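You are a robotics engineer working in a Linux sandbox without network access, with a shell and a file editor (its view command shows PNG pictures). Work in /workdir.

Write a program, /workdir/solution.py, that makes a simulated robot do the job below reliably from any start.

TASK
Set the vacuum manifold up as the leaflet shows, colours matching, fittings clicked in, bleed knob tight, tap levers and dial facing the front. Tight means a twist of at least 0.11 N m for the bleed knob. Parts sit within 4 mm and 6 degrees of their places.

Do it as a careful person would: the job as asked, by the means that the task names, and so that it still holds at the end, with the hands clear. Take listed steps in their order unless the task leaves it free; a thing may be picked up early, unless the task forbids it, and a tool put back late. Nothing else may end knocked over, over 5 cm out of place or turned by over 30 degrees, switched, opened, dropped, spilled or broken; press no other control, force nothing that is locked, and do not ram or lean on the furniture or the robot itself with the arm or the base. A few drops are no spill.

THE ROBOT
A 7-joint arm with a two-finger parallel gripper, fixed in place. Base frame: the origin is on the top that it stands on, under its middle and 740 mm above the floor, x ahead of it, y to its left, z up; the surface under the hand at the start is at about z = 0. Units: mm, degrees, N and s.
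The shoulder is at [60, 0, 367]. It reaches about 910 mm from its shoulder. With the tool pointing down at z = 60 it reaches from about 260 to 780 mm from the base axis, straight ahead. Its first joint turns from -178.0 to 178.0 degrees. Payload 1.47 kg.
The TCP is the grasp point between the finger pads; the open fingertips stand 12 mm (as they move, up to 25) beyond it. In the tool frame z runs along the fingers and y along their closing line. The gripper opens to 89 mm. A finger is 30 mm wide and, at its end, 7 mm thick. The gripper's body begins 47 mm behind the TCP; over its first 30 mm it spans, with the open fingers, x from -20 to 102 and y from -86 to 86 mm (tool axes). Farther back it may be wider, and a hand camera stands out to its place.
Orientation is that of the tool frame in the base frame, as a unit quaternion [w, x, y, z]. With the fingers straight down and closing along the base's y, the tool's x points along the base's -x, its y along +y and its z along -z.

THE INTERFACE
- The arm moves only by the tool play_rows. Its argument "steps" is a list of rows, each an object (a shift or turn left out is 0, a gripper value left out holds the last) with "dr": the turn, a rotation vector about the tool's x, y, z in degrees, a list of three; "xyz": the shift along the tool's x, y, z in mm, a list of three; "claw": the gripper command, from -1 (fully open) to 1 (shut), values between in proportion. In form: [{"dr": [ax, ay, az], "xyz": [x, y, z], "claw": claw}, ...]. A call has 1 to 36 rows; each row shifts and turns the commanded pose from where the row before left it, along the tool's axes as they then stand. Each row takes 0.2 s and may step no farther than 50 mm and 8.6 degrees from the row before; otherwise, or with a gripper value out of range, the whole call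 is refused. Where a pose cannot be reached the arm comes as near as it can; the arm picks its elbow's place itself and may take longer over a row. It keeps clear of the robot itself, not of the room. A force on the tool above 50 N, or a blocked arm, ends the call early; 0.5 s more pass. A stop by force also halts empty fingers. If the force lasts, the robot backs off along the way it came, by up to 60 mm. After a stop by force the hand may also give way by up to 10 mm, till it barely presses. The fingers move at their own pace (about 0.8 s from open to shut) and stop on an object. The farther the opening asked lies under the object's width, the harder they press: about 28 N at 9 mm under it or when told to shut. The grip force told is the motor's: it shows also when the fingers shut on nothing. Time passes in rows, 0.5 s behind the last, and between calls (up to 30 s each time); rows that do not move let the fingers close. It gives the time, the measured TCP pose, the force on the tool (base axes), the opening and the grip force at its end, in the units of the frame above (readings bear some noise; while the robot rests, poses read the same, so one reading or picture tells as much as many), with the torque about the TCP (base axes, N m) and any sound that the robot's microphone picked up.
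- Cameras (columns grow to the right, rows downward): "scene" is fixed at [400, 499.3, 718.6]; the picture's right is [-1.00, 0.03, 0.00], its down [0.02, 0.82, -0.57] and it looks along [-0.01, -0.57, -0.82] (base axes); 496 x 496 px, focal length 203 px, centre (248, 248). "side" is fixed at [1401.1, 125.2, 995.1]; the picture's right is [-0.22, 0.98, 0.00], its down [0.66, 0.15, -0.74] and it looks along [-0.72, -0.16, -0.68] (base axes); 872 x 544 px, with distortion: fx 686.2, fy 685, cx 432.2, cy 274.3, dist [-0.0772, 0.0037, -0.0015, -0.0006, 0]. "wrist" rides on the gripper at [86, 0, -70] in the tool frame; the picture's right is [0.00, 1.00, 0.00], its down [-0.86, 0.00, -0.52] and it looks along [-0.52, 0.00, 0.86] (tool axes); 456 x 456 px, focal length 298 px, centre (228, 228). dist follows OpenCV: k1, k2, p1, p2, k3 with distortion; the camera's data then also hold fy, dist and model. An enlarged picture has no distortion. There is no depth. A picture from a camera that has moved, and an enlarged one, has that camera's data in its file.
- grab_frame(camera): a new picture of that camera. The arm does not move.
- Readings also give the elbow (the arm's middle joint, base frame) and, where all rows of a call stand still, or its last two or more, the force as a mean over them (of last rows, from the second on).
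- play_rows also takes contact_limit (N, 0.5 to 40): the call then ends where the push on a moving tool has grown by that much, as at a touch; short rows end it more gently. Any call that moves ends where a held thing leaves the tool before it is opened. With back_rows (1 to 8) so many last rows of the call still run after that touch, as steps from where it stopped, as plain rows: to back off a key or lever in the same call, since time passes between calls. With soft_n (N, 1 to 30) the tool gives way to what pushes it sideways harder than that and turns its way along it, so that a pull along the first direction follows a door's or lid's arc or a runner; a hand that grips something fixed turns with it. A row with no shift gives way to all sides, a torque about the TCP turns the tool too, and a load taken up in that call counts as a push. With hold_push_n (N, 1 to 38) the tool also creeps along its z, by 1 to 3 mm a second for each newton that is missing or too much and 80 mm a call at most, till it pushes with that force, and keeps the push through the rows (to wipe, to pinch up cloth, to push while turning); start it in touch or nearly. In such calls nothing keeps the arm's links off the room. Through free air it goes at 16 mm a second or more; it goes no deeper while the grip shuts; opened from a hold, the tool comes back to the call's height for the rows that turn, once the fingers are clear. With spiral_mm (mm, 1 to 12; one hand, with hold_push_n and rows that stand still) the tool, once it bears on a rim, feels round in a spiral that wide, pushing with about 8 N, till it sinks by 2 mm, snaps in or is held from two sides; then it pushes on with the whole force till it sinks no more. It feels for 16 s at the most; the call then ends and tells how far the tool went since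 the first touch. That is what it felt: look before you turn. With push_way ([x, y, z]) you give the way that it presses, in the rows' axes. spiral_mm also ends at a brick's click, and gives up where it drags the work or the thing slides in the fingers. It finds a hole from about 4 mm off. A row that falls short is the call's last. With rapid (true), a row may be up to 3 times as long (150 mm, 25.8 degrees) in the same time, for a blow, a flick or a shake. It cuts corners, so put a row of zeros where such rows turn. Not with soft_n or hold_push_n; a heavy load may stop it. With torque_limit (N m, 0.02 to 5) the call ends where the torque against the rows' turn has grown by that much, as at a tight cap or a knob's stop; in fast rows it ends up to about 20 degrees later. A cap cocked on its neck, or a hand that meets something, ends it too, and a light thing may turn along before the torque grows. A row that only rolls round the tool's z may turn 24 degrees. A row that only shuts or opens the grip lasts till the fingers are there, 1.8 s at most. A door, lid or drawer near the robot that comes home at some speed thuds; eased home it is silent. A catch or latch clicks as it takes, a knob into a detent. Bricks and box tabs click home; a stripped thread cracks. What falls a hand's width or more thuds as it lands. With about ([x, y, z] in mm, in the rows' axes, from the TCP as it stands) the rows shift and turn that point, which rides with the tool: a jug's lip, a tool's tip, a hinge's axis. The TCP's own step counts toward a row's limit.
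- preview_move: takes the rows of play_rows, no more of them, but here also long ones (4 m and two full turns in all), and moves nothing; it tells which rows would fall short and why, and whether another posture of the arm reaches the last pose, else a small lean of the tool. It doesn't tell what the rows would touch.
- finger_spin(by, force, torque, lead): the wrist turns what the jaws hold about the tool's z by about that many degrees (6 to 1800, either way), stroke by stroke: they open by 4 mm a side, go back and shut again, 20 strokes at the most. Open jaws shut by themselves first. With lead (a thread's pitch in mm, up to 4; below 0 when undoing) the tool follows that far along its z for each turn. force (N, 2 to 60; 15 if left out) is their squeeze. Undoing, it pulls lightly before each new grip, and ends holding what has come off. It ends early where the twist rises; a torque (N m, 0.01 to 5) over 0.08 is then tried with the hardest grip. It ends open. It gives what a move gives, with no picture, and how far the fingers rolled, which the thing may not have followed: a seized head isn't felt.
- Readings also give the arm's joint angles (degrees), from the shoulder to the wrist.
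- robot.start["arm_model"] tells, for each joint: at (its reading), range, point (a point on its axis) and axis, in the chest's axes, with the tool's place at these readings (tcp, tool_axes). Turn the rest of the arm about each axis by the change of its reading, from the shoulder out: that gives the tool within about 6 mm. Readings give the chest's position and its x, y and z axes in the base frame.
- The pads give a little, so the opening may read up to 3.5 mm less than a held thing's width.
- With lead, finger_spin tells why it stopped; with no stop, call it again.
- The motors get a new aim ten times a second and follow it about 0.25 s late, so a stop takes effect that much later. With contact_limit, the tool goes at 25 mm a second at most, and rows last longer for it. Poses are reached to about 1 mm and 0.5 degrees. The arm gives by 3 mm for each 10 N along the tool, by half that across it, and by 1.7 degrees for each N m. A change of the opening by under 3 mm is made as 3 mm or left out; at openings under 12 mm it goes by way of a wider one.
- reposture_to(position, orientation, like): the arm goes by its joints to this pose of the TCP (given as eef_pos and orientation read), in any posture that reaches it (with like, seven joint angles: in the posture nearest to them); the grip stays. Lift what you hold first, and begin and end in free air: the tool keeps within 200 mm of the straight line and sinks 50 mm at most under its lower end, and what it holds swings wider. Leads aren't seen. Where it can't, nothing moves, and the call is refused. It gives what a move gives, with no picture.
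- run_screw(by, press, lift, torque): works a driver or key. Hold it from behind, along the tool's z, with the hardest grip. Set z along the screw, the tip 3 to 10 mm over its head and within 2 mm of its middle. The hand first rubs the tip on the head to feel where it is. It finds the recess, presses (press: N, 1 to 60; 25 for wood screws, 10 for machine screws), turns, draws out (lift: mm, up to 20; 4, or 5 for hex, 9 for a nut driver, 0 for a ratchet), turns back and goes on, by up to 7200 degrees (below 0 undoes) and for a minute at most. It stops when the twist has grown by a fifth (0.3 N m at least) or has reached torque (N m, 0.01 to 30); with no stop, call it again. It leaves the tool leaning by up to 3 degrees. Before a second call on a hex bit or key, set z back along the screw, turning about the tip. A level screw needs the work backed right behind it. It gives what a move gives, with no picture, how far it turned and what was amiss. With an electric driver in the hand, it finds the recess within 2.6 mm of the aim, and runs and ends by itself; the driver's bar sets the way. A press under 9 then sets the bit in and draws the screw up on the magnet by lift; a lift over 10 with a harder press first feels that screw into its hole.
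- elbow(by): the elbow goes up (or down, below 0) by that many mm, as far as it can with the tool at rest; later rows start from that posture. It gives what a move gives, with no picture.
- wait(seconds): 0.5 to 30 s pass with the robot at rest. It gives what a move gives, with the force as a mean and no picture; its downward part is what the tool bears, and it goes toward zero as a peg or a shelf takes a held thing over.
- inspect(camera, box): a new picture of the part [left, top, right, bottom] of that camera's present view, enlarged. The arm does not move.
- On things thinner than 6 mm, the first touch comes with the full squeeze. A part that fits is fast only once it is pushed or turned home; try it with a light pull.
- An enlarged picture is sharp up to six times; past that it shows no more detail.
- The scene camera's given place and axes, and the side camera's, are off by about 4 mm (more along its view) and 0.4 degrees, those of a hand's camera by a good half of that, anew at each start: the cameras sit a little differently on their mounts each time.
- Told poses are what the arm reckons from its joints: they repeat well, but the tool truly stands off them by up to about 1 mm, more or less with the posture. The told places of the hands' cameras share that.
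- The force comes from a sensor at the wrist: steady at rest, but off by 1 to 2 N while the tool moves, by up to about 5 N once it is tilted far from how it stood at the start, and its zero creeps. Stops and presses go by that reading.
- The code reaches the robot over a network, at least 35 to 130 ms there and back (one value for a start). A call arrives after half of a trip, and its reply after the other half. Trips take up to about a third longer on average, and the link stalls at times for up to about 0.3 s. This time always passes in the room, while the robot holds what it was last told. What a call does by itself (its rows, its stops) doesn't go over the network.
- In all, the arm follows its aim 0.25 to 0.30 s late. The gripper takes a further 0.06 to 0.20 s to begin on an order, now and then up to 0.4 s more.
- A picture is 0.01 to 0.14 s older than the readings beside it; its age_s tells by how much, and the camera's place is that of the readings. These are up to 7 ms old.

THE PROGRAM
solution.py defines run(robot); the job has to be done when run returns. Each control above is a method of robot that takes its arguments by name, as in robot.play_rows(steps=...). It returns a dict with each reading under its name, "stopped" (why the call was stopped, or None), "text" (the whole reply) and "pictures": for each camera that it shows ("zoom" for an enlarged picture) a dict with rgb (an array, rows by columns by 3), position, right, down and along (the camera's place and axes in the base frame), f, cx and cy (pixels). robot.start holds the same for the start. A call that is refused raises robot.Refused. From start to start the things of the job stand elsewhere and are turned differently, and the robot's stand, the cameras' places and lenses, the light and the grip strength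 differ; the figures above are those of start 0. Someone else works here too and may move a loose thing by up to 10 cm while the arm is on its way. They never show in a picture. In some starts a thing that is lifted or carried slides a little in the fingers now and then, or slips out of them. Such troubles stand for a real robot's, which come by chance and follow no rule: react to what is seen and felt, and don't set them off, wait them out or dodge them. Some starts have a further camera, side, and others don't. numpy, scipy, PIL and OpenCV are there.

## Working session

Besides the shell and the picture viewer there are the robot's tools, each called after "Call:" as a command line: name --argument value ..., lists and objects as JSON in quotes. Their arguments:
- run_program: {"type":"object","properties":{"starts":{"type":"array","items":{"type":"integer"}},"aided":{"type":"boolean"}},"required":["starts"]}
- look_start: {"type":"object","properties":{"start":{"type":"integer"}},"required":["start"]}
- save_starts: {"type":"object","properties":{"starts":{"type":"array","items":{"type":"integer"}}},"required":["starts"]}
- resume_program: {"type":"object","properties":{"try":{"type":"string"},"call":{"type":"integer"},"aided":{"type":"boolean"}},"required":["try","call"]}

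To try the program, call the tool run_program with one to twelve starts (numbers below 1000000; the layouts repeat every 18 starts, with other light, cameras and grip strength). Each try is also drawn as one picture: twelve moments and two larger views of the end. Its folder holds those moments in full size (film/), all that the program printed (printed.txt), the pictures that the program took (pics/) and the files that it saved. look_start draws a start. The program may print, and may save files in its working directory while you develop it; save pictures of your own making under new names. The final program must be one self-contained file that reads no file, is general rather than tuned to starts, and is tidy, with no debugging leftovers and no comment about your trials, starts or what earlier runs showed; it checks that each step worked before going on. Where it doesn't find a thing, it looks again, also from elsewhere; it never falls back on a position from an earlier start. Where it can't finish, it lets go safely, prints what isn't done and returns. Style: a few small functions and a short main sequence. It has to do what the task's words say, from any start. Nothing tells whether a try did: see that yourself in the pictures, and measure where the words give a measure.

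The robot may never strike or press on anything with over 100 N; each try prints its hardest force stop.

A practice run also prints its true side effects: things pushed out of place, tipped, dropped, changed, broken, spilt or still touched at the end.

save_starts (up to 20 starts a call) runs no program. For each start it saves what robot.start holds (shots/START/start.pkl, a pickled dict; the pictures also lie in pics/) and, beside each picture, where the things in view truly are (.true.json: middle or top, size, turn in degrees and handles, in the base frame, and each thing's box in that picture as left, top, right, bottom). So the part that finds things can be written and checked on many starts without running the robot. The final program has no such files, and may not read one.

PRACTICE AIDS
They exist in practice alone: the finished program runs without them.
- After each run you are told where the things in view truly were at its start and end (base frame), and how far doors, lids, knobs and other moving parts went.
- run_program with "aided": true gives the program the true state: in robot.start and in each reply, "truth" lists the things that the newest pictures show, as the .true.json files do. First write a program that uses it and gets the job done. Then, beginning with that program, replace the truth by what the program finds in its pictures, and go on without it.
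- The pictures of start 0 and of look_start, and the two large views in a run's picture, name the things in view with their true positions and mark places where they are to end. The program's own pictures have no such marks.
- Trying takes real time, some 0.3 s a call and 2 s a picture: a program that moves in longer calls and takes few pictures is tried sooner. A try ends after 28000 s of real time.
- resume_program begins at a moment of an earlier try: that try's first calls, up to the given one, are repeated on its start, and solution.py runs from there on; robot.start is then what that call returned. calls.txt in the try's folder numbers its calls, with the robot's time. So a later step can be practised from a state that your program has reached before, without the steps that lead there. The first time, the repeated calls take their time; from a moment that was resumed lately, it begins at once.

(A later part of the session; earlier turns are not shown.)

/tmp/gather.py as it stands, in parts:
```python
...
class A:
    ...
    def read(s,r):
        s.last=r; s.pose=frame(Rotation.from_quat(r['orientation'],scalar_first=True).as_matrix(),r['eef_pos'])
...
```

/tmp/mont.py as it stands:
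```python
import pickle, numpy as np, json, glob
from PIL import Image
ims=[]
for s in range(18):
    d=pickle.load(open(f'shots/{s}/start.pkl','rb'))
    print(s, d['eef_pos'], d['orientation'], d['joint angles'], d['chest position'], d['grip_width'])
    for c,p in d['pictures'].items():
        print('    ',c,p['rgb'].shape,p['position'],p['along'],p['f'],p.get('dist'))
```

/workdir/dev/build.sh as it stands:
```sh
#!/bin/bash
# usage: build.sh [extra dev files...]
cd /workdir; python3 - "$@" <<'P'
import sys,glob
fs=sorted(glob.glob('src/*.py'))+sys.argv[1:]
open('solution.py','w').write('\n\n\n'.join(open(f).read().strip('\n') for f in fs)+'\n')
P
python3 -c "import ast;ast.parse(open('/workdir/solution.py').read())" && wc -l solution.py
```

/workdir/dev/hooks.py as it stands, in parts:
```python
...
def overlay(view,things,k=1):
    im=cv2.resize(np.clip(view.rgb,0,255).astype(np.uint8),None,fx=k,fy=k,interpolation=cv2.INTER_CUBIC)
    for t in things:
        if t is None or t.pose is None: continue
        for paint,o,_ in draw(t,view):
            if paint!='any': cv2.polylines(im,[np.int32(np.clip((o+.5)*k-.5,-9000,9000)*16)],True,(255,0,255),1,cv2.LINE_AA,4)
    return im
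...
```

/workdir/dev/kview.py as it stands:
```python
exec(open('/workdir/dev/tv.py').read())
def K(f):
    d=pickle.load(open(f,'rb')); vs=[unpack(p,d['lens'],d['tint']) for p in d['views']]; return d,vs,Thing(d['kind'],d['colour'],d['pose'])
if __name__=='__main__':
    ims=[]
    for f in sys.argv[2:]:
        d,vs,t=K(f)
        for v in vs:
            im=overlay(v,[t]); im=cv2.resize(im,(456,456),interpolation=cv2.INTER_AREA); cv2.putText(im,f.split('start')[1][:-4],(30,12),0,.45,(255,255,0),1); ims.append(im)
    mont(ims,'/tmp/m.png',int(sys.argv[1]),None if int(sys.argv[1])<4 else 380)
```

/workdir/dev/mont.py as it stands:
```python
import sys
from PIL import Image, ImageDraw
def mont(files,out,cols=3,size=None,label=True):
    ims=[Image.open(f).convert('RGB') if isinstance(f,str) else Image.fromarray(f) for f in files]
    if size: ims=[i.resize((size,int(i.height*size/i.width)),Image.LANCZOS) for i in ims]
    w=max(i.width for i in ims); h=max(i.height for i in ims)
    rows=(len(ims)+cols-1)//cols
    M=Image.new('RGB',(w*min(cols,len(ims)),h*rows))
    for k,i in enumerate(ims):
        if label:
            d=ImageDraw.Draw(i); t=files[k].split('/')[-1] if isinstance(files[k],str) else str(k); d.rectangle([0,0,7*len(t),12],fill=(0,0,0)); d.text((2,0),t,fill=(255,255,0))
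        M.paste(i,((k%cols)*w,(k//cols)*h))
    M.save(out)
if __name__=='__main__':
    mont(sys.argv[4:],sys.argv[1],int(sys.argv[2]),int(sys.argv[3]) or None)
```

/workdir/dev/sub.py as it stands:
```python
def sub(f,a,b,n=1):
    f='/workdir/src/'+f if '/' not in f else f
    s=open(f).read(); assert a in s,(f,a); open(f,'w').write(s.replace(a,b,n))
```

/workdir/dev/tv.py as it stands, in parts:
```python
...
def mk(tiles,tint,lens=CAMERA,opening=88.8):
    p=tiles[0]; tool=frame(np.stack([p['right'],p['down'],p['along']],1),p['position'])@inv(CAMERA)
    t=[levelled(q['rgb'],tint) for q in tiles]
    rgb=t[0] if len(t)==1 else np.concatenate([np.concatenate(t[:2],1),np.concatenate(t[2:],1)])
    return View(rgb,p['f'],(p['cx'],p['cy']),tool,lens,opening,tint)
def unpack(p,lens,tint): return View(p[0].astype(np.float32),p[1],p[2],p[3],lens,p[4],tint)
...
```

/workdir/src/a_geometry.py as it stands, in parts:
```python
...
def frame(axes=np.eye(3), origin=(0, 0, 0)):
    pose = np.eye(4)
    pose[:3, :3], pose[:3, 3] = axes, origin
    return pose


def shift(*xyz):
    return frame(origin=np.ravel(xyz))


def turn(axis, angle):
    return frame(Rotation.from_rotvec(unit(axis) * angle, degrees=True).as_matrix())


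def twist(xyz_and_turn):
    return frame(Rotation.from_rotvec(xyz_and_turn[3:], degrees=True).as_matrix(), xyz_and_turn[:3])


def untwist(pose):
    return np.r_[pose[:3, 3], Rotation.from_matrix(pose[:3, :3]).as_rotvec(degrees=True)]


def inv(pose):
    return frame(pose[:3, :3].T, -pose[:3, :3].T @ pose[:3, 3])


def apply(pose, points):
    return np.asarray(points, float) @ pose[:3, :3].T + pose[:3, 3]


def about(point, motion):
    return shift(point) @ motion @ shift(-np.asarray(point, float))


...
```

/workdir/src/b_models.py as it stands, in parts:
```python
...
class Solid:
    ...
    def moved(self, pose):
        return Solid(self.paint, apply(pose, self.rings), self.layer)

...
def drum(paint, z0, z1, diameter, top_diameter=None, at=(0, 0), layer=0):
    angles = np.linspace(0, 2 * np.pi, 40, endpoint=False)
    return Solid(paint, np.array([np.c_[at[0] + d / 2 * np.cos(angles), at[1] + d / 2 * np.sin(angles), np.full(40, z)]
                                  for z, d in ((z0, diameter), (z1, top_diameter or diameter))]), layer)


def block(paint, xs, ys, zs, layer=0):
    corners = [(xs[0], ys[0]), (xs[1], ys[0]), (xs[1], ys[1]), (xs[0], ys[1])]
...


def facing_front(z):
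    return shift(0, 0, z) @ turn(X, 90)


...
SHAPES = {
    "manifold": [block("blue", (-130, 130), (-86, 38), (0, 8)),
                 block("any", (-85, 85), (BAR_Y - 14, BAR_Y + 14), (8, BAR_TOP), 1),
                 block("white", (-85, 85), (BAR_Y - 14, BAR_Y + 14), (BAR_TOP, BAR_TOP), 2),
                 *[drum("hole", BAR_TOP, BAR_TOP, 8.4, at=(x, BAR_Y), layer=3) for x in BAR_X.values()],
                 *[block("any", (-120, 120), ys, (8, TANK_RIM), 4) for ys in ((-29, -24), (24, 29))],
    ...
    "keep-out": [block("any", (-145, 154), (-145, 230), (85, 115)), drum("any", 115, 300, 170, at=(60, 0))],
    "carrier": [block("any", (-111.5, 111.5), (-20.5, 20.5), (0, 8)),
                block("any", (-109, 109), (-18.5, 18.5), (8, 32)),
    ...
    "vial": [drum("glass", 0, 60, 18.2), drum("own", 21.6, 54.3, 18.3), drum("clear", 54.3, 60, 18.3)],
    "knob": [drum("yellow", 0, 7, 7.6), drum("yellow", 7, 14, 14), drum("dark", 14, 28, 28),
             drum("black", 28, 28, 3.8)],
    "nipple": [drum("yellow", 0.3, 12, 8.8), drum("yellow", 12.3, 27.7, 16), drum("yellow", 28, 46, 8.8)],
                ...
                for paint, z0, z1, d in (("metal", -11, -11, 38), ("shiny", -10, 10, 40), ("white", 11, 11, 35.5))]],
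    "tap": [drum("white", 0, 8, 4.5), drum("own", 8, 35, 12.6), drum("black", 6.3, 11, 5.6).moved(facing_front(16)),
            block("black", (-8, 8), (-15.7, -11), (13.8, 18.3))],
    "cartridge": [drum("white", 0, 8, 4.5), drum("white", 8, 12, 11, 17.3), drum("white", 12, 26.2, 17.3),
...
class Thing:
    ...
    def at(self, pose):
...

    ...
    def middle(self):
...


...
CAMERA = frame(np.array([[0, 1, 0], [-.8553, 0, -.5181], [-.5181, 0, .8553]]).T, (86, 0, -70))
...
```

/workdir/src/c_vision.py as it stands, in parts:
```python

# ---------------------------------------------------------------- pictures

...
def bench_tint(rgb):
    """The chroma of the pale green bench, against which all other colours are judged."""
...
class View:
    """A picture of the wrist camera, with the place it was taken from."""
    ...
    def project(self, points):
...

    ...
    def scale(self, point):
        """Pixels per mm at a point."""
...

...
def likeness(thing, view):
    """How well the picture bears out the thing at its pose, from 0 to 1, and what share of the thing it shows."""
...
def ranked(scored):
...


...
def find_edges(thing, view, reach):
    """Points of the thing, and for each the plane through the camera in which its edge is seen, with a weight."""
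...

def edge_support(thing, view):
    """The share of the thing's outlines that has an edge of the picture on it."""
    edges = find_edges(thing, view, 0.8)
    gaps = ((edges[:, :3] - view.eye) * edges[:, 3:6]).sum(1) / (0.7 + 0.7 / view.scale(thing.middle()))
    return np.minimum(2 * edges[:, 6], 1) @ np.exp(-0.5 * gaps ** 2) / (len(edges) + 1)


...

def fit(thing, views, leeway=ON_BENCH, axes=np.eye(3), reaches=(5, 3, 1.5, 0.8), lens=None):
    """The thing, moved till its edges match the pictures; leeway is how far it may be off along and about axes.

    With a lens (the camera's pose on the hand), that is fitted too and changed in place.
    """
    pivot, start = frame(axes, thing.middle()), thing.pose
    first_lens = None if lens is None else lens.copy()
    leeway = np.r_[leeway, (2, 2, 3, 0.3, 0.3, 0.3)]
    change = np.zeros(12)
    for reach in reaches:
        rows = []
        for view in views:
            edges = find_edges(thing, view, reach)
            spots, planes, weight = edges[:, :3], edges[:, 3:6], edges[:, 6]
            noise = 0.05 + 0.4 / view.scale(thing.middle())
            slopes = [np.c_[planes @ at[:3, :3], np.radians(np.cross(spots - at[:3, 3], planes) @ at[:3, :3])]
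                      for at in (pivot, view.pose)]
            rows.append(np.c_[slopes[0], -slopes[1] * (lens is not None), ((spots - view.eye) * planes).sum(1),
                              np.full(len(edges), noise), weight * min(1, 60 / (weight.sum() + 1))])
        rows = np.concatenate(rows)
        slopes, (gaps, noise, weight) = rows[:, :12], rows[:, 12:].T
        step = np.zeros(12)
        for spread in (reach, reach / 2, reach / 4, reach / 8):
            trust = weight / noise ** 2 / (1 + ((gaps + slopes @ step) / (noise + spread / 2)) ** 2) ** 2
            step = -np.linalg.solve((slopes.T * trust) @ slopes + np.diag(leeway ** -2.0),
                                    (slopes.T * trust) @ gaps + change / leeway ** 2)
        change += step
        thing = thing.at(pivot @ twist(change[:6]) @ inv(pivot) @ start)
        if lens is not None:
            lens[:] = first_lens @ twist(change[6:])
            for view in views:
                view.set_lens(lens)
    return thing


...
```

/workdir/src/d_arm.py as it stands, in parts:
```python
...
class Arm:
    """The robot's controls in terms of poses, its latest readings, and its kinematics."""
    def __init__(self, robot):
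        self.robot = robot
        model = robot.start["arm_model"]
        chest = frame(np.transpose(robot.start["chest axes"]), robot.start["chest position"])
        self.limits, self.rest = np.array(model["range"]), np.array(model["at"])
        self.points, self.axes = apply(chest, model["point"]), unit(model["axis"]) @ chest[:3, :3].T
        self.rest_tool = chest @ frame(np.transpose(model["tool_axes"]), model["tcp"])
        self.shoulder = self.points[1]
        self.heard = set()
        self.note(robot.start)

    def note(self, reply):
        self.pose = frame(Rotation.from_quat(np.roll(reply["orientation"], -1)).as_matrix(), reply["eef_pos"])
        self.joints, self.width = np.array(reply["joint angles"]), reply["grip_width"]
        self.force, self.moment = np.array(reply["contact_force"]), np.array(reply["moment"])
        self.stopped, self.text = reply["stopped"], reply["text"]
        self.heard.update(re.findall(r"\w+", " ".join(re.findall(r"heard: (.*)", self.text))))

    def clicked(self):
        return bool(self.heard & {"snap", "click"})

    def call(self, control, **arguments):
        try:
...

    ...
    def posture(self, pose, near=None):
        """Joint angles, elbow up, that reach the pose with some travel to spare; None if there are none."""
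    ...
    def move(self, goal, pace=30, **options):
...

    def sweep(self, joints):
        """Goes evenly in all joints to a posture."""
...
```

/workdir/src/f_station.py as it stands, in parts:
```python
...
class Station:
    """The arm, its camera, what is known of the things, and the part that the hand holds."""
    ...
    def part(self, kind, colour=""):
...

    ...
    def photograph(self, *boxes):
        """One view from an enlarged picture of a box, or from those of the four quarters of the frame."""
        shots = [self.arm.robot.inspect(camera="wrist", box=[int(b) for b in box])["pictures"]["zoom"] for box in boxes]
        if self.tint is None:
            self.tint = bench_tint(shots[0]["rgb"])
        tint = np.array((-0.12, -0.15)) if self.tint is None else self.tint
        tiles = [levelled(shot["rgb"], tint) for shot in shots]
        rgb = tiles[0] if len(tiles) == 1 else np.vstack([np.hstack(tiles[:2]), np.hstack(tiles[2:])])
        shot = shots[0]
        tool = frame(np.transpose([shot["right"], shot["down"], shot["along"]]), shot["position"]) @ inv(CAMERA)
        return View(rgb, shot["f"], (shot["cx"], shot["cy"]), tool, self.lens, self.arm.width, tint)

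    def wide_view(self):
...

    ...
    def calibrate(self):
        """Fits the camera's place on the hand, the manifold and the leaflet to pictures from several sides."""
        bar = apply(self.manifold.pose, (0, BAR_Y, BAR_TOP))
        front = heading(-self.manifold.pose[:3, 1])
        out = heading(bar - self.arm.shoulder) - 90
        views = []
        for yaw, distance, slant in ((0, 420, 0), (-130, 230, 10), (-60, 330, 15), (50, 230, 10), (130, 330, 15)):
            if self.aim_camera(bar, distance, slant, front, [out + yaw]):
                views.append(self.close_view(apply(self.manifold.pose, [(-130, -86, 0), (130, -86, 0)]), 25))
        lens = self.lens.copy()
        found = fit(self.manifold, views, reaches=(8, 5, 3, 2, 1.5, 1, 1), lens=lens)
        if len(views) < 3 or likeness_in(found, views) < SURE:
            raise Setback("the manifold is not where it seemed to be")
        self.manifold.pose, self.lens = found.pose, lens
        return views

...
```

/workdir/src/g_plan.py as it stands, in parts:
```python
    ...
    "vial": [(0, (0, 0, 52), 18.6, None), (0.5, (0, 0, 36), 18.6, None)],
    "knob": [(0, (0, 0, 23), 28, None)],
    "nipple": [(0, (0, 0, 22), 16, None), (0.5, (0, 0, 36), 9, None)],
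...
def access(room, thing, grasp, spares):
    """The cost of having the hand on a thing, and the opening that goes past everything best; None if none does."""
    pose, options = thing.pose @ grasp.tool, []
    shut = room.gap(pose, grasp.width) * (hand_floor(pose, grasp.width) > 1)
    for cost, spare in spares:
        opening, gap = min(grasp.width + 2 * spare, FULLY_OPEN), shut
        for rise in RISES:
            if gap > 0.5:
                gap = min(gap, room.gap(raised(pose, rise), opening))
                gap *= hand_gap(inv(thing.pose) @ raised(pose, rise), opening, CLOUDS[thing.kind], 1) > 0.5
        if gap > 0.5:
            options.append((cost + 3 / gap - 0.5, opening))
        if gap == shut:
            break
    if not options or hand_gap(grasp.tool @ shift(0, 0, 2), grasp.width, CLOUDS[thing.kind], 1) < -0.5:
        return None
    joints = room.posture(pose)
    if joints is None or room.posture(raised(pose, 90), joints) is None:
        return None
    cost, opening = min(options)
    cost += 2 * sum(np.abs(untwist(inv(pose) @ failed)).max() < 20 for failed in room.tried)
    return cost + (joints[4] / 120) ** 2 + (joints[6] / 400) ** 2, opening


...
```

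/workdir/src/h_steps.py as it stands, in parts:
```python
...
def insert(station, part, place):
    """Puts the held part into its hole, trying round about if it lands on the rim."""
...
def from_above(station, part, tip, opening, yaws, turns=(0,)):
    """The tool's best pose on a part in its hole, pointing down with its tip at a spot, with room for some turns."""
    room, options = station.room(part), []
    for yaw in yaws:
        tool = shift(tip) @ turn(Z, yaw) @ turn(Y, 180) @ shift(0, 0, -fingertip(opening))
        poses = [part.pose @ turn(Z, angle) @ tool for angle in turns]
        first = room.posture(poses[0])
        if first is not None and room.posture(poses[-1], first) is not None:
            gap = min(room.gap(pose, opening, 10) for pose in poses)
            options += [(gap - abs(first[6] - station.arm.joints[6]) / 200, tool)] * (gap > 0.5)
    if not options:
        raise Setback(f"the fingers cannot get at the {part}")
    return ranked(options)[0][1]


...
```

```bash
cd /workdir
cat > /tmp/e.py <<'E'
import sys; sys.path.insert(0,'dev')
from sub import sub
sub('b_models.py','''    "carrier": [block("any", (-111.5''','''    "fingers": [block("black", (-14.05, 15.15), (side * 44.4, side * 52.15), (-10, 11)) for side in (1, -1)],
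    "carrier": [block("any", (-111.5''')
sub('c_vision.py','''reaches=(5, 3, 1.5, 0.8), lens=None):''','''reaches=(5, 3, 1.5, 0.8), lens=None, lens_leeway=(1,) * 6):''')
sub('c_vision.py','''    With a lens (the camera's pose on the hand), that is fitted too and changed in place.
''','''    With a lens (the camera's pose on the hand), that is fitted too, turning about the fingertips, and changed in place.
''')
sub('c_vision.py','''    first_lens = None if lens is None else lens.copy()
    leeway = np.r_[leeway, (2, 2, 3, 0.3, 0.3, 0.3)]''','''    first_lens, tips = None if lens is None else lens.copy(), apply(inv(CAMERA), (0, 0, 5))
    leeway = np.r_[leeway, lens_leeway]''')
sub('c_vision.py','''for at in (pivot, view.pose)]''','''for at in (pivot, view.pose @ shift(tips))]''')
sub('c_vision.py','''first_lens @ twist(change[6:])''','''first_lens @ about(tips, twist(change[6:]))''')
sub('f_station.py','''        shots = [self''','''        self.arm.call("wait", seconds=0.5)
        shots = [self''')
sub('f_station.py','''        """Fits the camera's place on the hand, the manifold and the leaflet to pictures from several sides."""''','''        """Fits the camera's place on the hand to the fingers, and its aim to the manifold as seen from several sides."""
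        view = self.wide_view()
        view.fingers[:] = 0
        fit(Thing("fingers", pose=view.tool), [view], (0.01,) * 6, reaches=(6, 4, 2, 1, 0.6, 0.6),
            lens=self.lens, lens_leeway=(2, 2, 4, 0.01, 0.01, 0.3))''')
sub('f_station.py','''reaches=(8, 5, 3, 2, 1.5, 1, 1), lens=lens)''','''reaches=(8, 5, 3, 2, 1.5, 1, 1), lens=lens,
                    lens_leeway=(0.02, 0.02, 0.05, 0.1, 0.1, 0.03))''')
sub('h_steps.py','''            options += [(gap - abs(first[6] - station.arm.joints[6]) / 200, tool)] * (gap > 0.5)''','''            if gap > 0.5:
                options.append((gap - abs(first[6] - station.arm.joints[6]) / 200, tool))''')
E
python3 /tmp/e.py; ls runs/*/k*held* | sed 's/k[0-9]*_//' | sort | uniq -c | awk '{print $1,$2}' | grep -v 029 | tr '\n' ' '
cat > dev/slipdata.py <<'E'
exec(open('/workdir/dev/tv.py').read())
import os
def lens_of(run):
    f=sorted(glob.glob(f'runs/{run}/k*stock*'))
    if f: d=pickle.load(open(f[0],'rb')); v=unpack(d['views'][2],CAMERA,d['tint'])
    else:
        p=pickle.load(open(f"shots/{run.split('start')[1]}/start.pkl",'rb'))['pictures']['wrist']; v=mk([p],bench_tint(p['rgb']))
    v.fingers[:]=0; lens=CAMERA.copy()
    fit(Thing("fingers", pose=v.tool), [v], (0.01,) * 6, reaches=(6, 4, 2, 1, 0.6, 0.6), lens=lens, lens_leeway=(2, 2, 4, 0.01, 0.01, 0.3))
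    return lens
def load(pat):
    L={}; out=[]
    for f in sorted(glob.glob(pat)):
        run=f.split('/')[1]
        if run not in L: L[run]=lens_of(run)
        d=pickle.load(open(f,'rb')); out.append((f[5:-4].replace('_start','/'),unpack(d['views'][0],L[run],d['tint']),Thing(d['kind'],d['colour'],d['pose'])))
    return out
def rel(v,a,b):
    "motion a->b in tool axes: foot shift across/along the part, turn about y"
    u=untwist(inv(v.tool)@b.pose@inv(a.pose)@v.tool); dz=a.pose[:3,2]; dx=np.cross(v.tool[:3,1],dz); s=(b.pose-a.pose)[:3,3]
    return np.array([s@dx,s@v.tool[:3,1],s@dz,u[4]])
E
cat > /tmp/t7.py <<'E'
exec(open('/workdir/dev/slipdata.py').read())
for name,v,t in load('runs/029*/k*_grip_*')+load('runs/027*/k0*_held_*')+load('runs/027*/k1[01]*_held_*'):
    a=fit(t,[v],(.3,.2,.3,.1,.1,.1),v.tool[:3,:3],(3,2,1,.8)); b=fit(a,[v],(3,.2,3,.1,6,.1),v.tool[:3,:3],(1.5,1,.8,.8))
    print(name[4:].ljust(32),'%.2f'%edge_support(t,v),rel(v,t,a).round(1),'%.2f'%edge_support(a,v),rel(v,t,b).round(1),'%.2f'%edge_support(b,v))
E
python3 /tmp/t7.py | sort -t_ -k3 | cut -c1-110
```

```text
2 runs/025_start0/held_blue_cartridge.pkl 1 runs/025_start0/held_blue_tap.pkl 2 runs/025_start0/held_green_cartridge.pkl 1 runs/025_start0/held_green_tap.pkl 4 runs/025_start0/held_red_cartridge.pkl 1 runs/025_start0/held_red_tap.pkl 1 runs/025_start0/held_yellow_cartridge.pkl 1 runs/025_start0/held_yellow_tap.pkl 1 runs/026_start0/held_red_tap.pkl 1 runs/027_start0/held_blue_tap.pkl 1 runs/027_start0/held_green_tap.pkl 10 runs/027_start0/held_red_cartridge.pkl 1 runs/027_start0/held_red_tap.pkl 1 runs/027_start0/held_yellow_tap.pkl 0/k0775_held_blue_tap            0.44 [ 1.1  0.2 -0.3 -0.1] 0.48 [ 3.1  0.2 -1.9  2.7] 0.50
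9/k0699_grip_blue_vial           0.58 [-1.1  1.   0.3  0.2] 0.82 [-1.7  1.1  0.6  0.6] 0.83
10/k0297_grip_blue_vial          0.66 [-0.8 -0.7  0.2  0.2] 0.81 [-1.9 -0.8  2.1 -0.3] 0.83
15/k0251_grip_blue_vial          0.77 [0.1 0.1 0.4 0.1] 0.77 [0.  0.1 0.4 0.2] 0.77
17/k0659_grip_blue_vial          0.78 [-0.3  0.   0.5  0.1] 0.79 [-0.3  0.1  0.1  0.5] 0.78
9/k0073_grip_carrier             0.35 [-1.4 -0.8 -0.7  0. ] 0.78 [-1.8 -1.1 -0.2 -0.3] 0.82
9/k0348_grip_carrier             0.76 [ 0.1  0.5 -0.  -0. ] 0.83 [ 0.5  0.6 -0.1 -0.5] 0.83
10/k0100_grip_carrier            0.69 [-0.6 -0.6 -0.5 -0. ] 0.90 [-0.3 -0.7 -0.5 -0.7] 0.91
17/k0070_grip_carrier            0.73 [-0.5  0.1  0.  -0. ] 0.77 [-0.2  0.1  0.2 -0.8] 0.76
17/k0490_grip_carrier            0.76 [-0.4  0.1  0.2 -0. ] 0.78 [-0.1  0.1  0.4 -0.9] 0.82
15/k0069_grip_carrier            0.88 [-0.1 -0.1 -0.2 -0. ] 0.90 [ 0.3 -0.1 -0.3 -0.5] 0.90
0/k0725_held_green_tap           0.35 [ 0.5 -0.   0.6  0. ] 0.36 [ 3.  -0.  -1.9  2.1] 0.39
9/k0654_grip_green_vial          0.59 [-0.5  0.9  0.8  0.3] 0.72 [-0.6  0.9  0.6  0.7] 0.71
15/k0210_grip_green_vial         0.60 [0.  0.2 0.4 0.1] 0.64 [0.  0.2 0.2 0.3] 0.65
17/k0616_grip_green_vial         0.61 [-0.5 -0.5  0.4  0.1] 0.65 [-0.7 -0.5  0.6  0.2] 0.65
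10/k0254_grip_green_vial         0.65 [ 0.3 -0.3  0.2 -0. ] 0.67 [ 0.4 -0.4 -0.1  0.1] 0.67
9/k0883_grip_knob                0.46 [0.4 0.9 0.1 0. ] 0.72 [-2.   1.   1.4  3.3] 0.64
15/k0328_grip_knob               0.26 [ 0.9 -0.1 -0.9  0. ] 0.32 [ 4.2  0.1 -3.9  1.1] 0.47
10/k0411_grip_knob               0.52 [0.4 0.1 0.3 0. ] 0.58 [ 4.9  0.6 -4.   1.2] 0.77
17/k2071_grip_knob               0.54 [ 0.3 -0.  -0.1  0.1] 0.54 [ 3.5  0.1 -2.5 -0.3] 0.56
9/k0763_grip_lid                 0.55 [0.2 0.  0.3 0.2] 0.60 [ 2.9 -0.1  0.1 -0.2] 0.61
9/k0833_grip_lid                 0.74 [-0.3  0.7  0.3  0. ] 0.91 [-0.9  0.8  0.8  0.5] 0.92
17/k0696_grip_lid                0.77 [-0.1 -0.8  0.  -0. ] 0.93 [-0.2 -0.9  0.1  0.1] 0.93
10/k0336_grip_lid                0.79 [ 0.4  0.7 -0.   0. ] 0.96 [ 0.4  0.7 -0.1  0. ] 0.96
10/k0373_grip_lid                0.84 [ 0.5 -0.5 -0.1 -0. ] 0.95 [ 0.5 -0.6 -0.2 -0.1] 0.95
15/k0290_grip_lid                0.90 [-0.1  0.2  0.   0. ] 0.96 [-0.1  0.2  0.1  0.1] 0.97
0/k0859_held_red_cartridge       0.15 [ 0.3 -0.4  0.2  0. ] 0.18 [-0.7 -0.4  0.2  1.4] 0.17
0/k1163_held_red_cartridge       0.27 [-0.2 -0.5  0.3  0. ] 0.32 [-0.5 -0.6  0.3  0.6] 0.32
0/k0826_held_red_cartridge       0.52 [-0.4 -0.2 -1.1  0.2] 0.65 [-1.  -0.2 -2.  -0.1] 0.64
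0/k1009_held_red_cartridge       0.54 [ 0.1  0.9 -1.4  0. ] 0.74 [ 0.1  1.  -2.2 -0.1] 0.73
0/k0621_held_red_tap             0.38 [0.8 0.1 0.7 0. ] 0.54 [-1.7  0.   1.8  7.3] 0.54
10/k0163_grip_red_vial           0.56 [-0.8 -0.6  0.2  0.2] 0.75 [-0.9 -0.7 -0.2  0.7] 0.76
17/k0530_grip_red_vial           0.79 [0.  0.  0.4 0.1] 0.81 [-0.2 -0.1  0.6  0.2] 0.80
15/k0107_grip_red_vial           0.84 [-0.  -0.3  0.3  0.1] 0.83 [-0.2 -0.3  0.8 -0. ] 0.81
0/k0673_held_yellow_tap          0.43 [ 0.6 -0.4  0.5 -0. ] 0.55 [ 3.1 -0.4 -2.3 -1. ] 0.60
9/k0555_grip_yellow_vial         0.51 [-1.3 -0.7  0.1  0.2] 0.68 [-2.1 -0.8  1.5  0.3] 0.72
15/k0164_grip_yellow_vial        0.59 [-0.1  0.9  0.6  0.1] 0.82 [-3.5  0.9  6.  -4.5] 0.85
10/k0213_grip_yellow_vial        0.66 [-0.5 -1.1 -0.  -0. ] 0.81 [-1.3 -1.1  1.7 -0.8] 0.87
17/k0574_grip_yellow_vial        0.79 [-0.1  0.   0.4  0.1] 0.80 [-0.1  0.  -0.   0.5] 0.79
```

```bash
cd /workdir; cat > /tmp/t7.py <<'E'
exec(open('/workdir/dev/slipdata.py').read())
for name,v,t in load('runs/029*/k*_grip_*vial*')+load('runs/029*9/k*_held_*vial*')+load('runs/029*10/k*_held_*vial*'):
    a=fit(t,[v],(.3,.2,.3,.1,.1,.1),v.tool[:3,:3],(3,2,1,.8))
    print(name[4:].ljust(32),apply(inv(v.tool)@t.pose,(0,0,52)).round(1),apply(inv(v.tool)@a.pose,(0,0,52)).round(1))
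E
python3 /tmp/t7.py
```

```text
10/k0163_grip_red_vial           [ 0.3  0.6 13.3] [ 0.9  0.  13.1]
10/k0213_grip_yellow_vial        [ 0.5  0.8 13.6] [ 1.  -0.2 13.7]
10/k0254_grip_green_vial         [-0.7  0.1 12.9] [-1.  -0.2 12.7]
10/k0297_grip_blue_vial          [-0.6  0.5 13.1] [ 0.1 -0.1 12.9]
15/k0107_grip_red_vial           [-0.1  0.3 12.6] [-0.   0.  12.4]
15/k0164_grip_yellow_vial        [-0.4 -0.9 14.7] [-0.5 -0.  14.1]
15/k0210_grip_green_vial         [-0.2 -0.4 13.2] [-0.3 -0.1 12.8]
15/k0251_grip_blue_vial          [-0.4  0.  13.4] [-0.6  0.  13. ]
17/k0530_grip_red_vial           [ 1.2 -0.4 13. ] [ 1.1 -0.2 12.5]
17/k0574_grip_yellow_vial        [ 0.7 -0.1 12.8] [ 0.7 -0.  12.4]
17/k0616_grip_green_vial         [ 0.   0.4 13.7] [ 0.4 -0.  13.3]
17/k0659_grip_blue_vial          [ 0.8  0.1 12.3] [ 0.9  0.  11.9]
9/k0555_grip_yellow_vial         [-0.9  0.5 13.3] [ 0.2 -0.2 13.3]
9/k0654_grip_green_vial          [ 1.  -0.9 13.1] [ 1.2 -0.  12.3]
9/k0699_grip_blue_vial           [ 0.1 -0.9 13.8] [ 1.   0.  13.5]
9/k0562_held_yellow_vial         [ 1.   0.4 13.5] [ 0.6 -0.1 12.8]
9/k0661_held_green_vial          [-0.3  0.3 13. ] [ 1.   0.  12.5]
9/k0705_held_blue_vial           [-0.  -0.1 13.6] [ 1.2 -0.  13.3]
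10/k0171_held_red_vial           [ 0.1 -0.4 13. ] [ 1.1 -0.1 12.8]
10/k0219_held_yellow_vial        [ 0.7  0.3 13.2] [ 1.2 -0.1 13.5]
10/k0259_held_green_vial         [-0.6 -0.3 12.6] [-0.9 -0.2 12.7]
10/k0302_held_blue_vial          [-0.2 -0.5 13.2] [ 0.1 -0.1 12.8]
```

```bash
cd /workdir; cat > /tmp/t8.py <<'E'
exec(open('/workdir/dev/tv.py').read())
D=[]
for n in range(58):
    s=pickle.load(open(f'shots/{n}/start.pkl','rb')); p=s['pictures']['wrist']; a=Arm(type('R',(),{'start':s}))
    tool=frame(np.stack([p['right'],p['down'],p['along']],1),p['position'])@inv(CAMERA); D.append(untwist(inv(tool)@a.pose))
D=np.array(D); print(D.mean(0),D.std(0)); print(D[:4])
E
python3 /tmp/t8.py; cat > /tmp/x.py <<'E'
def run(robot):
    st=Station(robot); arm=st.arm; T=arm.pose.copy()
    def cam():
        p=robot.inspect(camera='wrist',box=[0,0,76,76])['pictures']['zoom']
        return frame(np.stack([p['right'],p['down'],p['along']],1),p['position'])@inv(CAMERA)
    for k,g in enumerate([shift(30,0,0)@T,shift(30,20,-10)@T,shift(31,20,-10)@T,shift(-40,-60,-30)@T@turn(Z,40),None,None]):
        if g is None: g=shift(0,0,k*10)@T@turn(Z,-60*(k-4)); arm.sweep(arm.posture(g))
        else: arm.move(g)
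        a=arm.pose; c=cam(); arm.call('wait',seconds=.5); b=arm.pose; c2=cam(); arm.call('wait',seconds=1); e=arm.pose; c3=cam()
        print(*[untwist(inv(g)@x)[:3].round(1) for x in(a,b,e)],'| cam',*[untwist(inv(g)@x)[[0,1,2]].round(1) for x in(c,c2,c3)],'| rot',*[untwist(inv(g)@x)[3:].round(2) for x in(c,c2,c3)])
E
dev/build.sh dev/hooks.py /tmp/x.py
```

```text
[ 0.23 -0.14  0.05 -0.01 -0.05  0.02] [0.65 0.59 0.17 0.07 0.05 0.05]
[[ 0.4  -0.57  0.   -0.2  -0.    0.05]
 [ 0.71 -0.38 -0.01 -0.03 -0.07  0.01]
 [ 0.28 -0.81 -0.02  0.06 -0.13 -0.04]
 [ 0.73 -0.87  0.04  0.02  0.03 -0.04]]
1558 solution.py
```

Call:
run_program --starts '[9]'

```text
start 9: the program crashed; ended at 20 s after 30 calls; force stops 0; side effects: none; picture: runs/032_start9/film.png
truly, at the start (base frame, mm): vial carrier middle [65.0, 320.0, 38.0], turned 103.0 degrees; manifold lid middle [168.0, 248.0, 22.0], turned 89.0 degrees; red vial middle [430.0, 356.0, 30.0], turned -109.0 degrees; yellow vial middle [661.0, 449.0, 30.0], turned 155.0 degrees; green vial middle [487.0, 354.0, 30.0], turned -31.0 degrees; blue vial middle [501.0, 96.0, 30.0], turned 64.0 degrees; red tap middle [612.0, 295.0, 28.0], turned 0.0 degrees; red cartridge middle [714.0, 206.0, 9.0], turned 66.0 degrees; yellow tap middle [611.0, 243.0, 28.0], turned 0.0 degrees; yellow cartridge middle [703.0, 268.0, 9.0], turned -94.0 degrees; green tap middle [611.0, 191.0, 28.0], turned 0.0 degrees; green cartridge middle [373.0, 99.0, 9.0], turned 1.0 degrees; blue tap middle [610.0, 139.0, 28.0], turned 0.0 degrees; blue cartridge middle [757.0, 169.0, 9.0], turned -77.0 degrees; brass hose nipple middle [236.0, 123.0, 8.0], turned 139.0 degrees; small dial gauge middle [458.0, 23.0, 11.0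], turned -45.0 degrees
truly, at the end (base frame, mm): vial carrier middle [65.0, 320.0, 38.0], turned 103.0 degrees; manifold lid middle [168.0, 248.0, 22.0], turned 89.0 degrees; red vial middle [430.0, 356.0, 30.0], turned -109.0 degrees; yellow vial middle [661.0, 449.0, 30.0], turned 155.0 degrees; green vial middle [487.0, 354.0, 30.0], turned -31.0 degrees; blue vial middle [501.0, 96.0, 30.0], turned 64.0 degrees; red tap middle [612.0, 295.0, 28.0], turned 0.0 degrees; red cartridge middle [714.0, 206.0, 9.0], turned 66.0 degrees; yellow tap middle [611.0, 243.0, 28.0], turned 0.0 degrees; yellow cartridge middle [703.0, 268.0, 9.0], turned -94.0 degrees; green tap middle [611.0, 191.0, 28.0], turned 0.0 degrees; green cartridge middle [373.0, 99.0, 9.0], turned 1.0 degrees; blue tap middle [610.0, 139.0, 28.0], turned 0.0 degrees; blue cartridge middle [757.0, 169.0, 9.0], turned -77.0 degrees; brass hose nipple middle [236.0, 123.0, 8.0], turned 139.0 degrees; small dial gauge middle [458.0, 23.0, 11.0], turned -45.0 degrees
[-0.5  0.1  0.1] [-0.2  0.   0.1] [-0.2  0.   0.1] | cam [-1.1  0.8 -0. ] [-0.8  0.7 -0. ] [-0.8  0.7 -0. ] | rot [-0.1   0.14  0.06] [-0.1   0.08  0.02] [-0.1   0.08  0.02]
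[0.8 0.3 0.2] [ 0.5 -0.   0.1] [ 0.5 -0.   0.1] | cam [0.1 1.2 0.2] [-0.1  0.8  0.1] [-0.1  0.9  0.1] | rot [-0.03  0.08  0.  ] [-0.1   0.08  0.03] [-0.1   0.08  0.03]
[-0.   0.1  0.4] [0.2 0.2 0.3] [0.1 0.2 0.4] | cam [-0.6  1.1  0.2] [-0.5  1.2  0.2] [-0.5  1.2  0.2] | rot [-0.09  0.08  0.01] [-0.09  0.07  0.  ] [-0.09  0.07  0.  ]
[-0.7  0.4  0.5] [-0.6  0.7  0.3] [-0.6  0.7  0.3] | cam [-0.8  1.2  0.3] [-0.6  1.7  0.1] [-0.6  1.7  0.1] | rot [ 0.06 -0.04  0.12] [ 0.15 -0.02 -0.03] [ 0.15 -0.02 -0.03]
[-0.4 -0.1  0.4] [-0.2 -0.3  0.3] [-0.2 -0.3  0.3] | cam [-0.8  0.7  0.2] [-0.6  0.4  0.2] [-0.6  0.5  0.2] | rot [-0.    0.19 -0.29] [-0.03  0.16 -0.14] [-0.03  0.16 -0.14]
Traceback (most recent call last):
  File "solution.py", line 1555, in run
    if g is None: g=shift(0,0,k*10)@T@turn(Z,-60*(k-4)); arm.sweep(arm.posture(g))
                                                         ~~~~~~~~~^^^^^^^^^^^^^^^^
  File "solution.py", line 688, in sweep
    for between in np.linspace(self.joints, joints, int(np.abs(joints - self.joints).max() / 50) + 2)[1:]:
                                                               ~~~~~~~^~~~~~~~~~~~~
TypeError: unsupported operand type(s) for -: 'NoneType' and 'float'
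```

```bash
cd /workdir
cat > /tmp/e.py <<'E'
import sys; sys.path.insert(0,'dev')
from sub import sub
sub('d_arm.py','''        self.heard = set()
''','''        self.heard, self.bias = set(), np.zeros(3)
''')
sub('d_arm.py','''.as_matrix(), reply["eef_pos"])''','''.as_matrix(), reply["eef_pos"] + self.bias)''')
sub('d_arm.py','''    def clicked(self):''','''    def align(self, tool):
        """Brings the readings into line with the tool's place as the camera's data give it."""
        self.bias += (tool - self.pose)[:3, 3]
        self.pose = frame(self.pose[:3, :3], tool[:3, 3])

    def clicked(self):''')
sub('f_station.py','''        return View(rgb, shot["f"]''','''        self.arm.align(tool)
        return View(rgb, shot["f"]''')
E
python3 /tmp/e.py
cat > /tmp/t7.py <<'E'
exec(open('/workdir/dev/slipdata.py').read())
ims=[]
for name,v,t in load('runs/029*1[57]/k*_held_knob*')+load('runs/027*/k*_held_[rb]*tap*')+load('runs/027*/k*_held_yellow*tap*')+load('runs/029*15/k0164*'):
    a=fit(t,[v],(.3,.3,.3,.1,.1,.1),v.tool[:3,:3],(3,2,1,.8)); 
    v.rgb=255*(np.clip(v.rgb,0,255)/255)**.6; ims.append(overlay(v,[a])); print(name,v.scale(t.middle()))
mont(ims,'/tmp/m.png',3)
E
rm -f /tmp/m.png; python3 /tmp/t7.py
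```

```text
029/15/k0336_held_knob 8.650721148350062
029/17/k2076_held_knob 8.56675024979065
027/0/k0621_held_red_tap 8.809283238320523
027/0/k0775_held_blue_tap 8.292626594765864
027/0/k0673_held_yellow_tap 8.826911563335804
029/15/k0164_grip_yellow_vial 5.717087411401718
```

View /tmp/m.png

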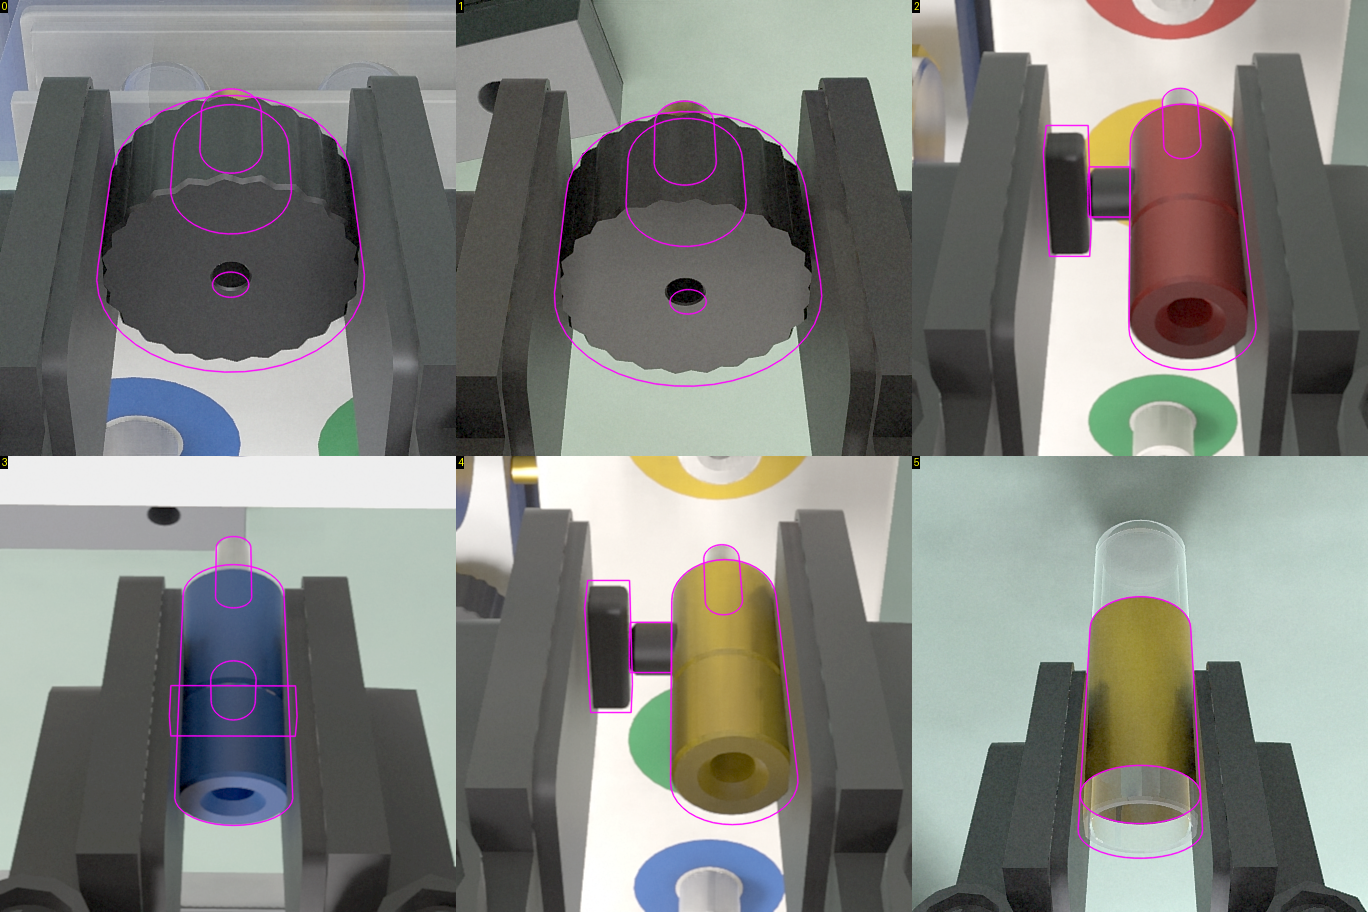

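```bash
cd /workdir; cat > /tmp/t9.py <<'E'
exec(open('/workdir/dev/slipdata.py').read())
def search(kind,make,p,data,steps):
    def score(p):
        SHAPES[kind]=make(*p); s=0
        for _,v,t in data:
            a=fit(t,[v],(.2,.3,.05,.05,.05,.05),v.tool[:3,:3],(2,1,.8)); e=find_edges(a,v,.8); g=((e[:,:3]-v.eye)*e[:,3:6]).sum(1)
            s+=np.minimum(2*e[:,6],1)@np.exp(-.5*(g/.3)**2)/(len(e)+1)
        return s/len(data)
    p=np.array(p,float); best=score(p); print(kind,p,best)
    for st in steps:
        for k in range(len(p)):
            for sg in(1,-1):
                while True:
                    q=p.copy(); q[k]+=sg*st; s=score(q)
                    if s>best+.002: p,best=q,s
                    else: break
        print(p,round(best,3))
search('knob',lambda d,z0,z1,h:[drum("yellow", 0, 7, 7.6), drum("yellow", 7, z0, 14), drum("dark", z0, z1, d),drum("black", z1, z1, h)],(27,14,27.5,4.2),load('runs/029*/k*_[gh][re][il][pd]_knob*'),(.4,.2))
search('tap',lambda d0,d1,z0,z1,l,y0,y1,a,b:[drum("white", 0, 8, 4.5), drum("own", z0, z1, d0,d1), drum("black", 6.3, 11, 5.6).moved(facing_front(16)),block("black", (-l, l), (-y1, -y0), (a, b))],(12.6,12,8,34.5,7.5,11,15.5,13.8,18.3),load('runs/027*/k*_held_*tap*'),(.4,.2))
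E
python3 /tmp/t9.py
```

```text
knob [27.  14.  27.5  4.2] 0.41973111076610714
[26.6 14.  27.5  4.2] 0.439
[26.6 14.  27.5  4.2] 0.439
tap [12.6 12.   8.  34.5  7.5 11.  15.5 13.8 18.3] 0.45166231081637953
[12.6 11.6  8.  34.5  6.7 11.  15.5 13.4 19.1] 0.522
[12.4 11.6  7.8 34.5  6.7 11.  15.5 13.4 19.1] 0.53
```

```bash
cd /workdir; cat > /tmp/e.py <<'E'
import sys; sys.path.insert(0,'dev')
from sub import sub
sub('b_models.py','''drum("dark", 14, 28, 28),
             drum("black", 28, 28, 3.8)],''','''drum("dark", 14, 27.5, 26.7),
             drum("black", 27.5, 27.5, 4.2)],''')
sub('b_models.py','''drum("own", 8, 35, 12.6), drum("black", 6.3, 11, 5.6).moved(facing_front(16)),
            block("black", (-8, 8), (-15.7, -11), (13.8, 18.3))],''','''drum("own", 8, 34.6, 12.5, 11.8),
            drum("black", 6.3, 11, 5.6).moved(facing_front(16)), block("black", (-7.2, 7.2), (-15.6, -11), (13.6, 18.7))],''')
sub('c_vision.py','''def edge_support(thing, view):''','''def edge_support(thing, view, tolerance=0.7):''')
sub('c_vision.py','''/ (0.7 + 0.7 / view''','''/ (tolerance + 0.7 / view''')
sub('g_plan.py','''(0, 0, 23), 28, None''','''(0, 0, 23), 27.6, None''')
E
python3 /tmp/e.py
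cat > /tmp/t10.py <<'E'
exec(open('/workdir/dev/slipdata.py').read())
LW=float(sys.argv[1]); TOL=float(sys.argv[2]); PEN=float(sys.argv[3]); MARGIN=float(sys.argv[4])
def in_hand(part,view):
    tool=view.tool; axes=tool[:3,:3]; pads=apply(tool,(0,0,13)); across=view.pose[:3,1]
    firm=fit(part,[view],(.1,.05,.1,.05,.05,.05),axes,(1.5,.8))
    def merit(o):
        c=untwist(inv(frame(axes,pads))@o.pose@inv(part.pose)@frame(axes,pads))
        return edge_support(o,view,TOL)*likeness(o,view)[0]**.5-PEN*np.sum((c/(5,5,5,10,10,10))**2)
    opts=[]
    for a,d in itertools.product((-12,-6,0,6,12),(-4,0,4)):
        o=part.at(shift(d*across)@about(pads,turn(axes[:,1],a))@part.pose)
        o=fit(o,[view],(LW,.05,LW,.3,2*LW,.5),axes,(3,1.5,.8)); opts.append((merit(o),o))
    s,best=ranked(opts)[0]; f=merit(firm)
    return (best if s>f*(1+MARGIN)+.02 else firm),f,s
rng=np.random.default_rng(0); R={}
data=load('runs/029*/k*_held_*')+load('runs/027*/k0*_held_*')+load('runs/027*/k1[01]*_held_*')
for name,v,t in data:
    u=inv(v.tool)@t.pose; y0={'tap':None}.get(t.kind,0)
    ref=fit(t,[v],(.3,.3,.3,.05,.05,.05),v.tool[:3,:3],(3,1.5,.8)); t0=time.time()
    o,f,s=in_hand(ref,v); line=f'{name[4:]:30s} {f:.2f} {s:.2f} {rel(v,ref,o)[[0,2,3]].round(1)}'
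    real=abs(rel(v,ref,o)).max()>1.5
    for k in range(2):
        pads=apply(v.tool,(0,0,13)); p=ref.at(shift(v.tool[:3,:3]@(rng.uniform(-4,4,3)*(1,0,1)))@about(pads,turn(v.tool[:3,1],rng.uniform(-12,12)))@ref.pose)
        o2,f,s=in_hand(p,v); e=rel(v,ref,o2); line+=f' | {e[[0,2,3]].round(1)}'
        if not real: R.setdefault(t.kind,[]).append(e)
    if len(sys.argv)>5 or real: print(line,'%.1fs'%((time.time()-t0)/3))
for k,e in R.items(): e=np.abs(e); print(k,len(e),'median',np.median(e,0)[[0,2,3]],'80%',np.percentile(e,80,axis=0)[[0,2,3]],'max',e.max(0)[[0,2,3]])
E
python3 /tmp/t10.py 1 .3 .01 .15 > /tmp/a.txt & python3 /tmp/t10.py .4 .3 .01 .15; wait; cat /tmp/a.txt
```

```text
17/k0074_held_carrier          0.04 0.39 [-2.6 -2.5 -0.5] | [ 1.4 -5.7 -3.8] | [-0.4 -4.8 -1.8] 0.5s
17/k0701_held_lid              0.20 0.74 [-8.6 -1.3 11.9] | [-13.8   4.4  13.6] | [-8.1 -1.9 11.7] 0.5s
9/k0079_held_carrier           0.04 0.45 [-12.7  -2.3   8.3] | [-12.4  -2.3   7.2] | [-13.5  -1.5   8.8] 0.6s
0/k0859_held_red_cartridge     0.09 0.12 [-3.2 -0.6  6.2] | [ 4.8  8.8 -7.2] | [-5.4 -0.6  9.1] 0.5s
0/k1009_held_red_cartridge     0.37 0.66 [-7.4 -0.5  6. ] | [-9.2 -0.8  7.2] | [-3.6  6.1  5. ] 0.3s
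carrier 8 median [0.4  0.43 0.62] 80% [0.76 0.51 1.28] max [1.53 1.22 3.81]
vial 30 median [0.41 1.1  0.74] 80% [1.03 2.16 1.16] max [4.3  2.68 7.78]
lid 10 median [0.27 0.2  0.15] 80% [0.71 0.42 0.33] max [2.76 0.66 0.37]
knob 8 median [0.81 0.39 1.46] 80% [0.9  0.68 1.71] max [1.23 0.95 1.79]
tap 8 median [0.49 0.7  1.89] 80% [0.87 0.78 2.79] max [ 2.01  1.41 11.57]
cartridge 4 median [0.82 0.4  1.33] 80% [2.   0.88 2.13] max [3.72 1.21 2.88]
17/k0074_held_carrier          0.04 0.41 [-1.2 -3.7 -1.9] | [-0.5 -4.3 -2.4] | [-0.2 -4.4 -2.7] 0.6s
17/k0701_held_lid              0.20 0.81 [-7.9 -2.3 11.5] | [-8.1 -1.9 11.7] | [-7.7 -2.5 11.4] 0.6s
9/k0079_held_carrier           0.04 0.45 [-13.4  -1.9   9.2] | [-13.5  -1.9   9.3] | [-13.3  -1.9   9.1] 0.5s
0/k0859_held_red_cartridge     0.09 0.12 [-5.9 -0.7 10.2] | [  5.1   3.2 -10.2] | [-6.5 -0.6 11.4] 0.5s
0/k1009_held_red_cartridge     0.37 0.67 [-9.  -1.   7.1] | [-8.9 -1.   7. ] | [-7.3 -0.5  6. ] 0.3s
carrier 8 median [0.47 0.08 1.1 ] 80% [0.54 0.12 1.14] max [0.64 0.18 1.24]
vial 30 median [0.24 0.6  0.39] 80% [0.54 1.2  0.65] max [1.66 2.82 2.6 ]
lid 10 median [0.19 0.15 0.09] 80% [0.27 0.23 0.2 ] max [1.16 0.4  0.36]
knob 8 median [0.84 0.48 0.98] 80% [0.98 0.73 1.37] max [1.22 0.89 1.6 ]
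tap 8 median [0.48 0.66 1.02] 80% [0.73 0.75 2.28] max [1.   1.24 2.48]
cartridge 4 median [0.34 0.2  0.46] 80% [0.46 0.42 0.84] max [0.59 0.74 1.01]
```

```bash
cd /workdir; cat > /tmp/t7.py <<'E'
exec(open('/workdir/dev/slipdata.py').read())
ims=[]
D=load('runs/027*/k0859*held*')+load('runs/027*/k1009*held*')+load('runs/027*/k1163*held*')+load('runs/025*/k*held_[gb]*cartr*')[:3]
for name,v,t in D:
    a=fit(t,[v],(.3,.3,.3,.1,.1,.1),v.tool[:3,:3],(3,2,1,.8)); e=find_edges(a,v,1.5); print(name,edge_support(a,v,.3),likeness(a,v))
    im=np.uint8(255*(np.clip(v.rgb,0,255)/255)**.6); g=((e[:,:3]-v.eye)*e[:,3:6]).sum(1)
    for p,w,gg in zip(v.project(e[:,:3]),e[:,6],g): cv2.circle(im,np.int32(p*16),20,(0,255,0) if w>.3 and abs(gg)<.4 else (255,160,0) if w>.3 else (255,0,255),-1,cv2.LINE_AA,4)
    ims.append(im)
mont(ims,'/tmp/m.png',3)
E
rm -f /tmp/m.png; python3 /tmp/t7.py
```

```text
027/0/k0859_held_red_cartridge 0.14810968272520947 (np.float64(0.35014245011685224), np.float64(1.0))
027/0/k1009_held_red_cartridge 0.7183848191845419 (np.float64(0.26935220646841207), np.float64(0.972))
027/0/k1163_held_red_cartridge 0.27638268704281116 (np.float64(0.5730302080342076), np.float64(0.9523809523809523))
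025/0/k1023_held_green_cartridge 0.33621246193772825 (np.float64(0.23311548023599069), np.float64(0.988))
025/0/k1053_held_green_cartridge 0.46813994064248016 (np.float64(0.3672011923509201), np.float64(0.9603174603174603))
025/0/k1091_held_blue_cartridge 0.5629411741005131 (np.float64(0.47010500345355677), np.float64(1.0))
```

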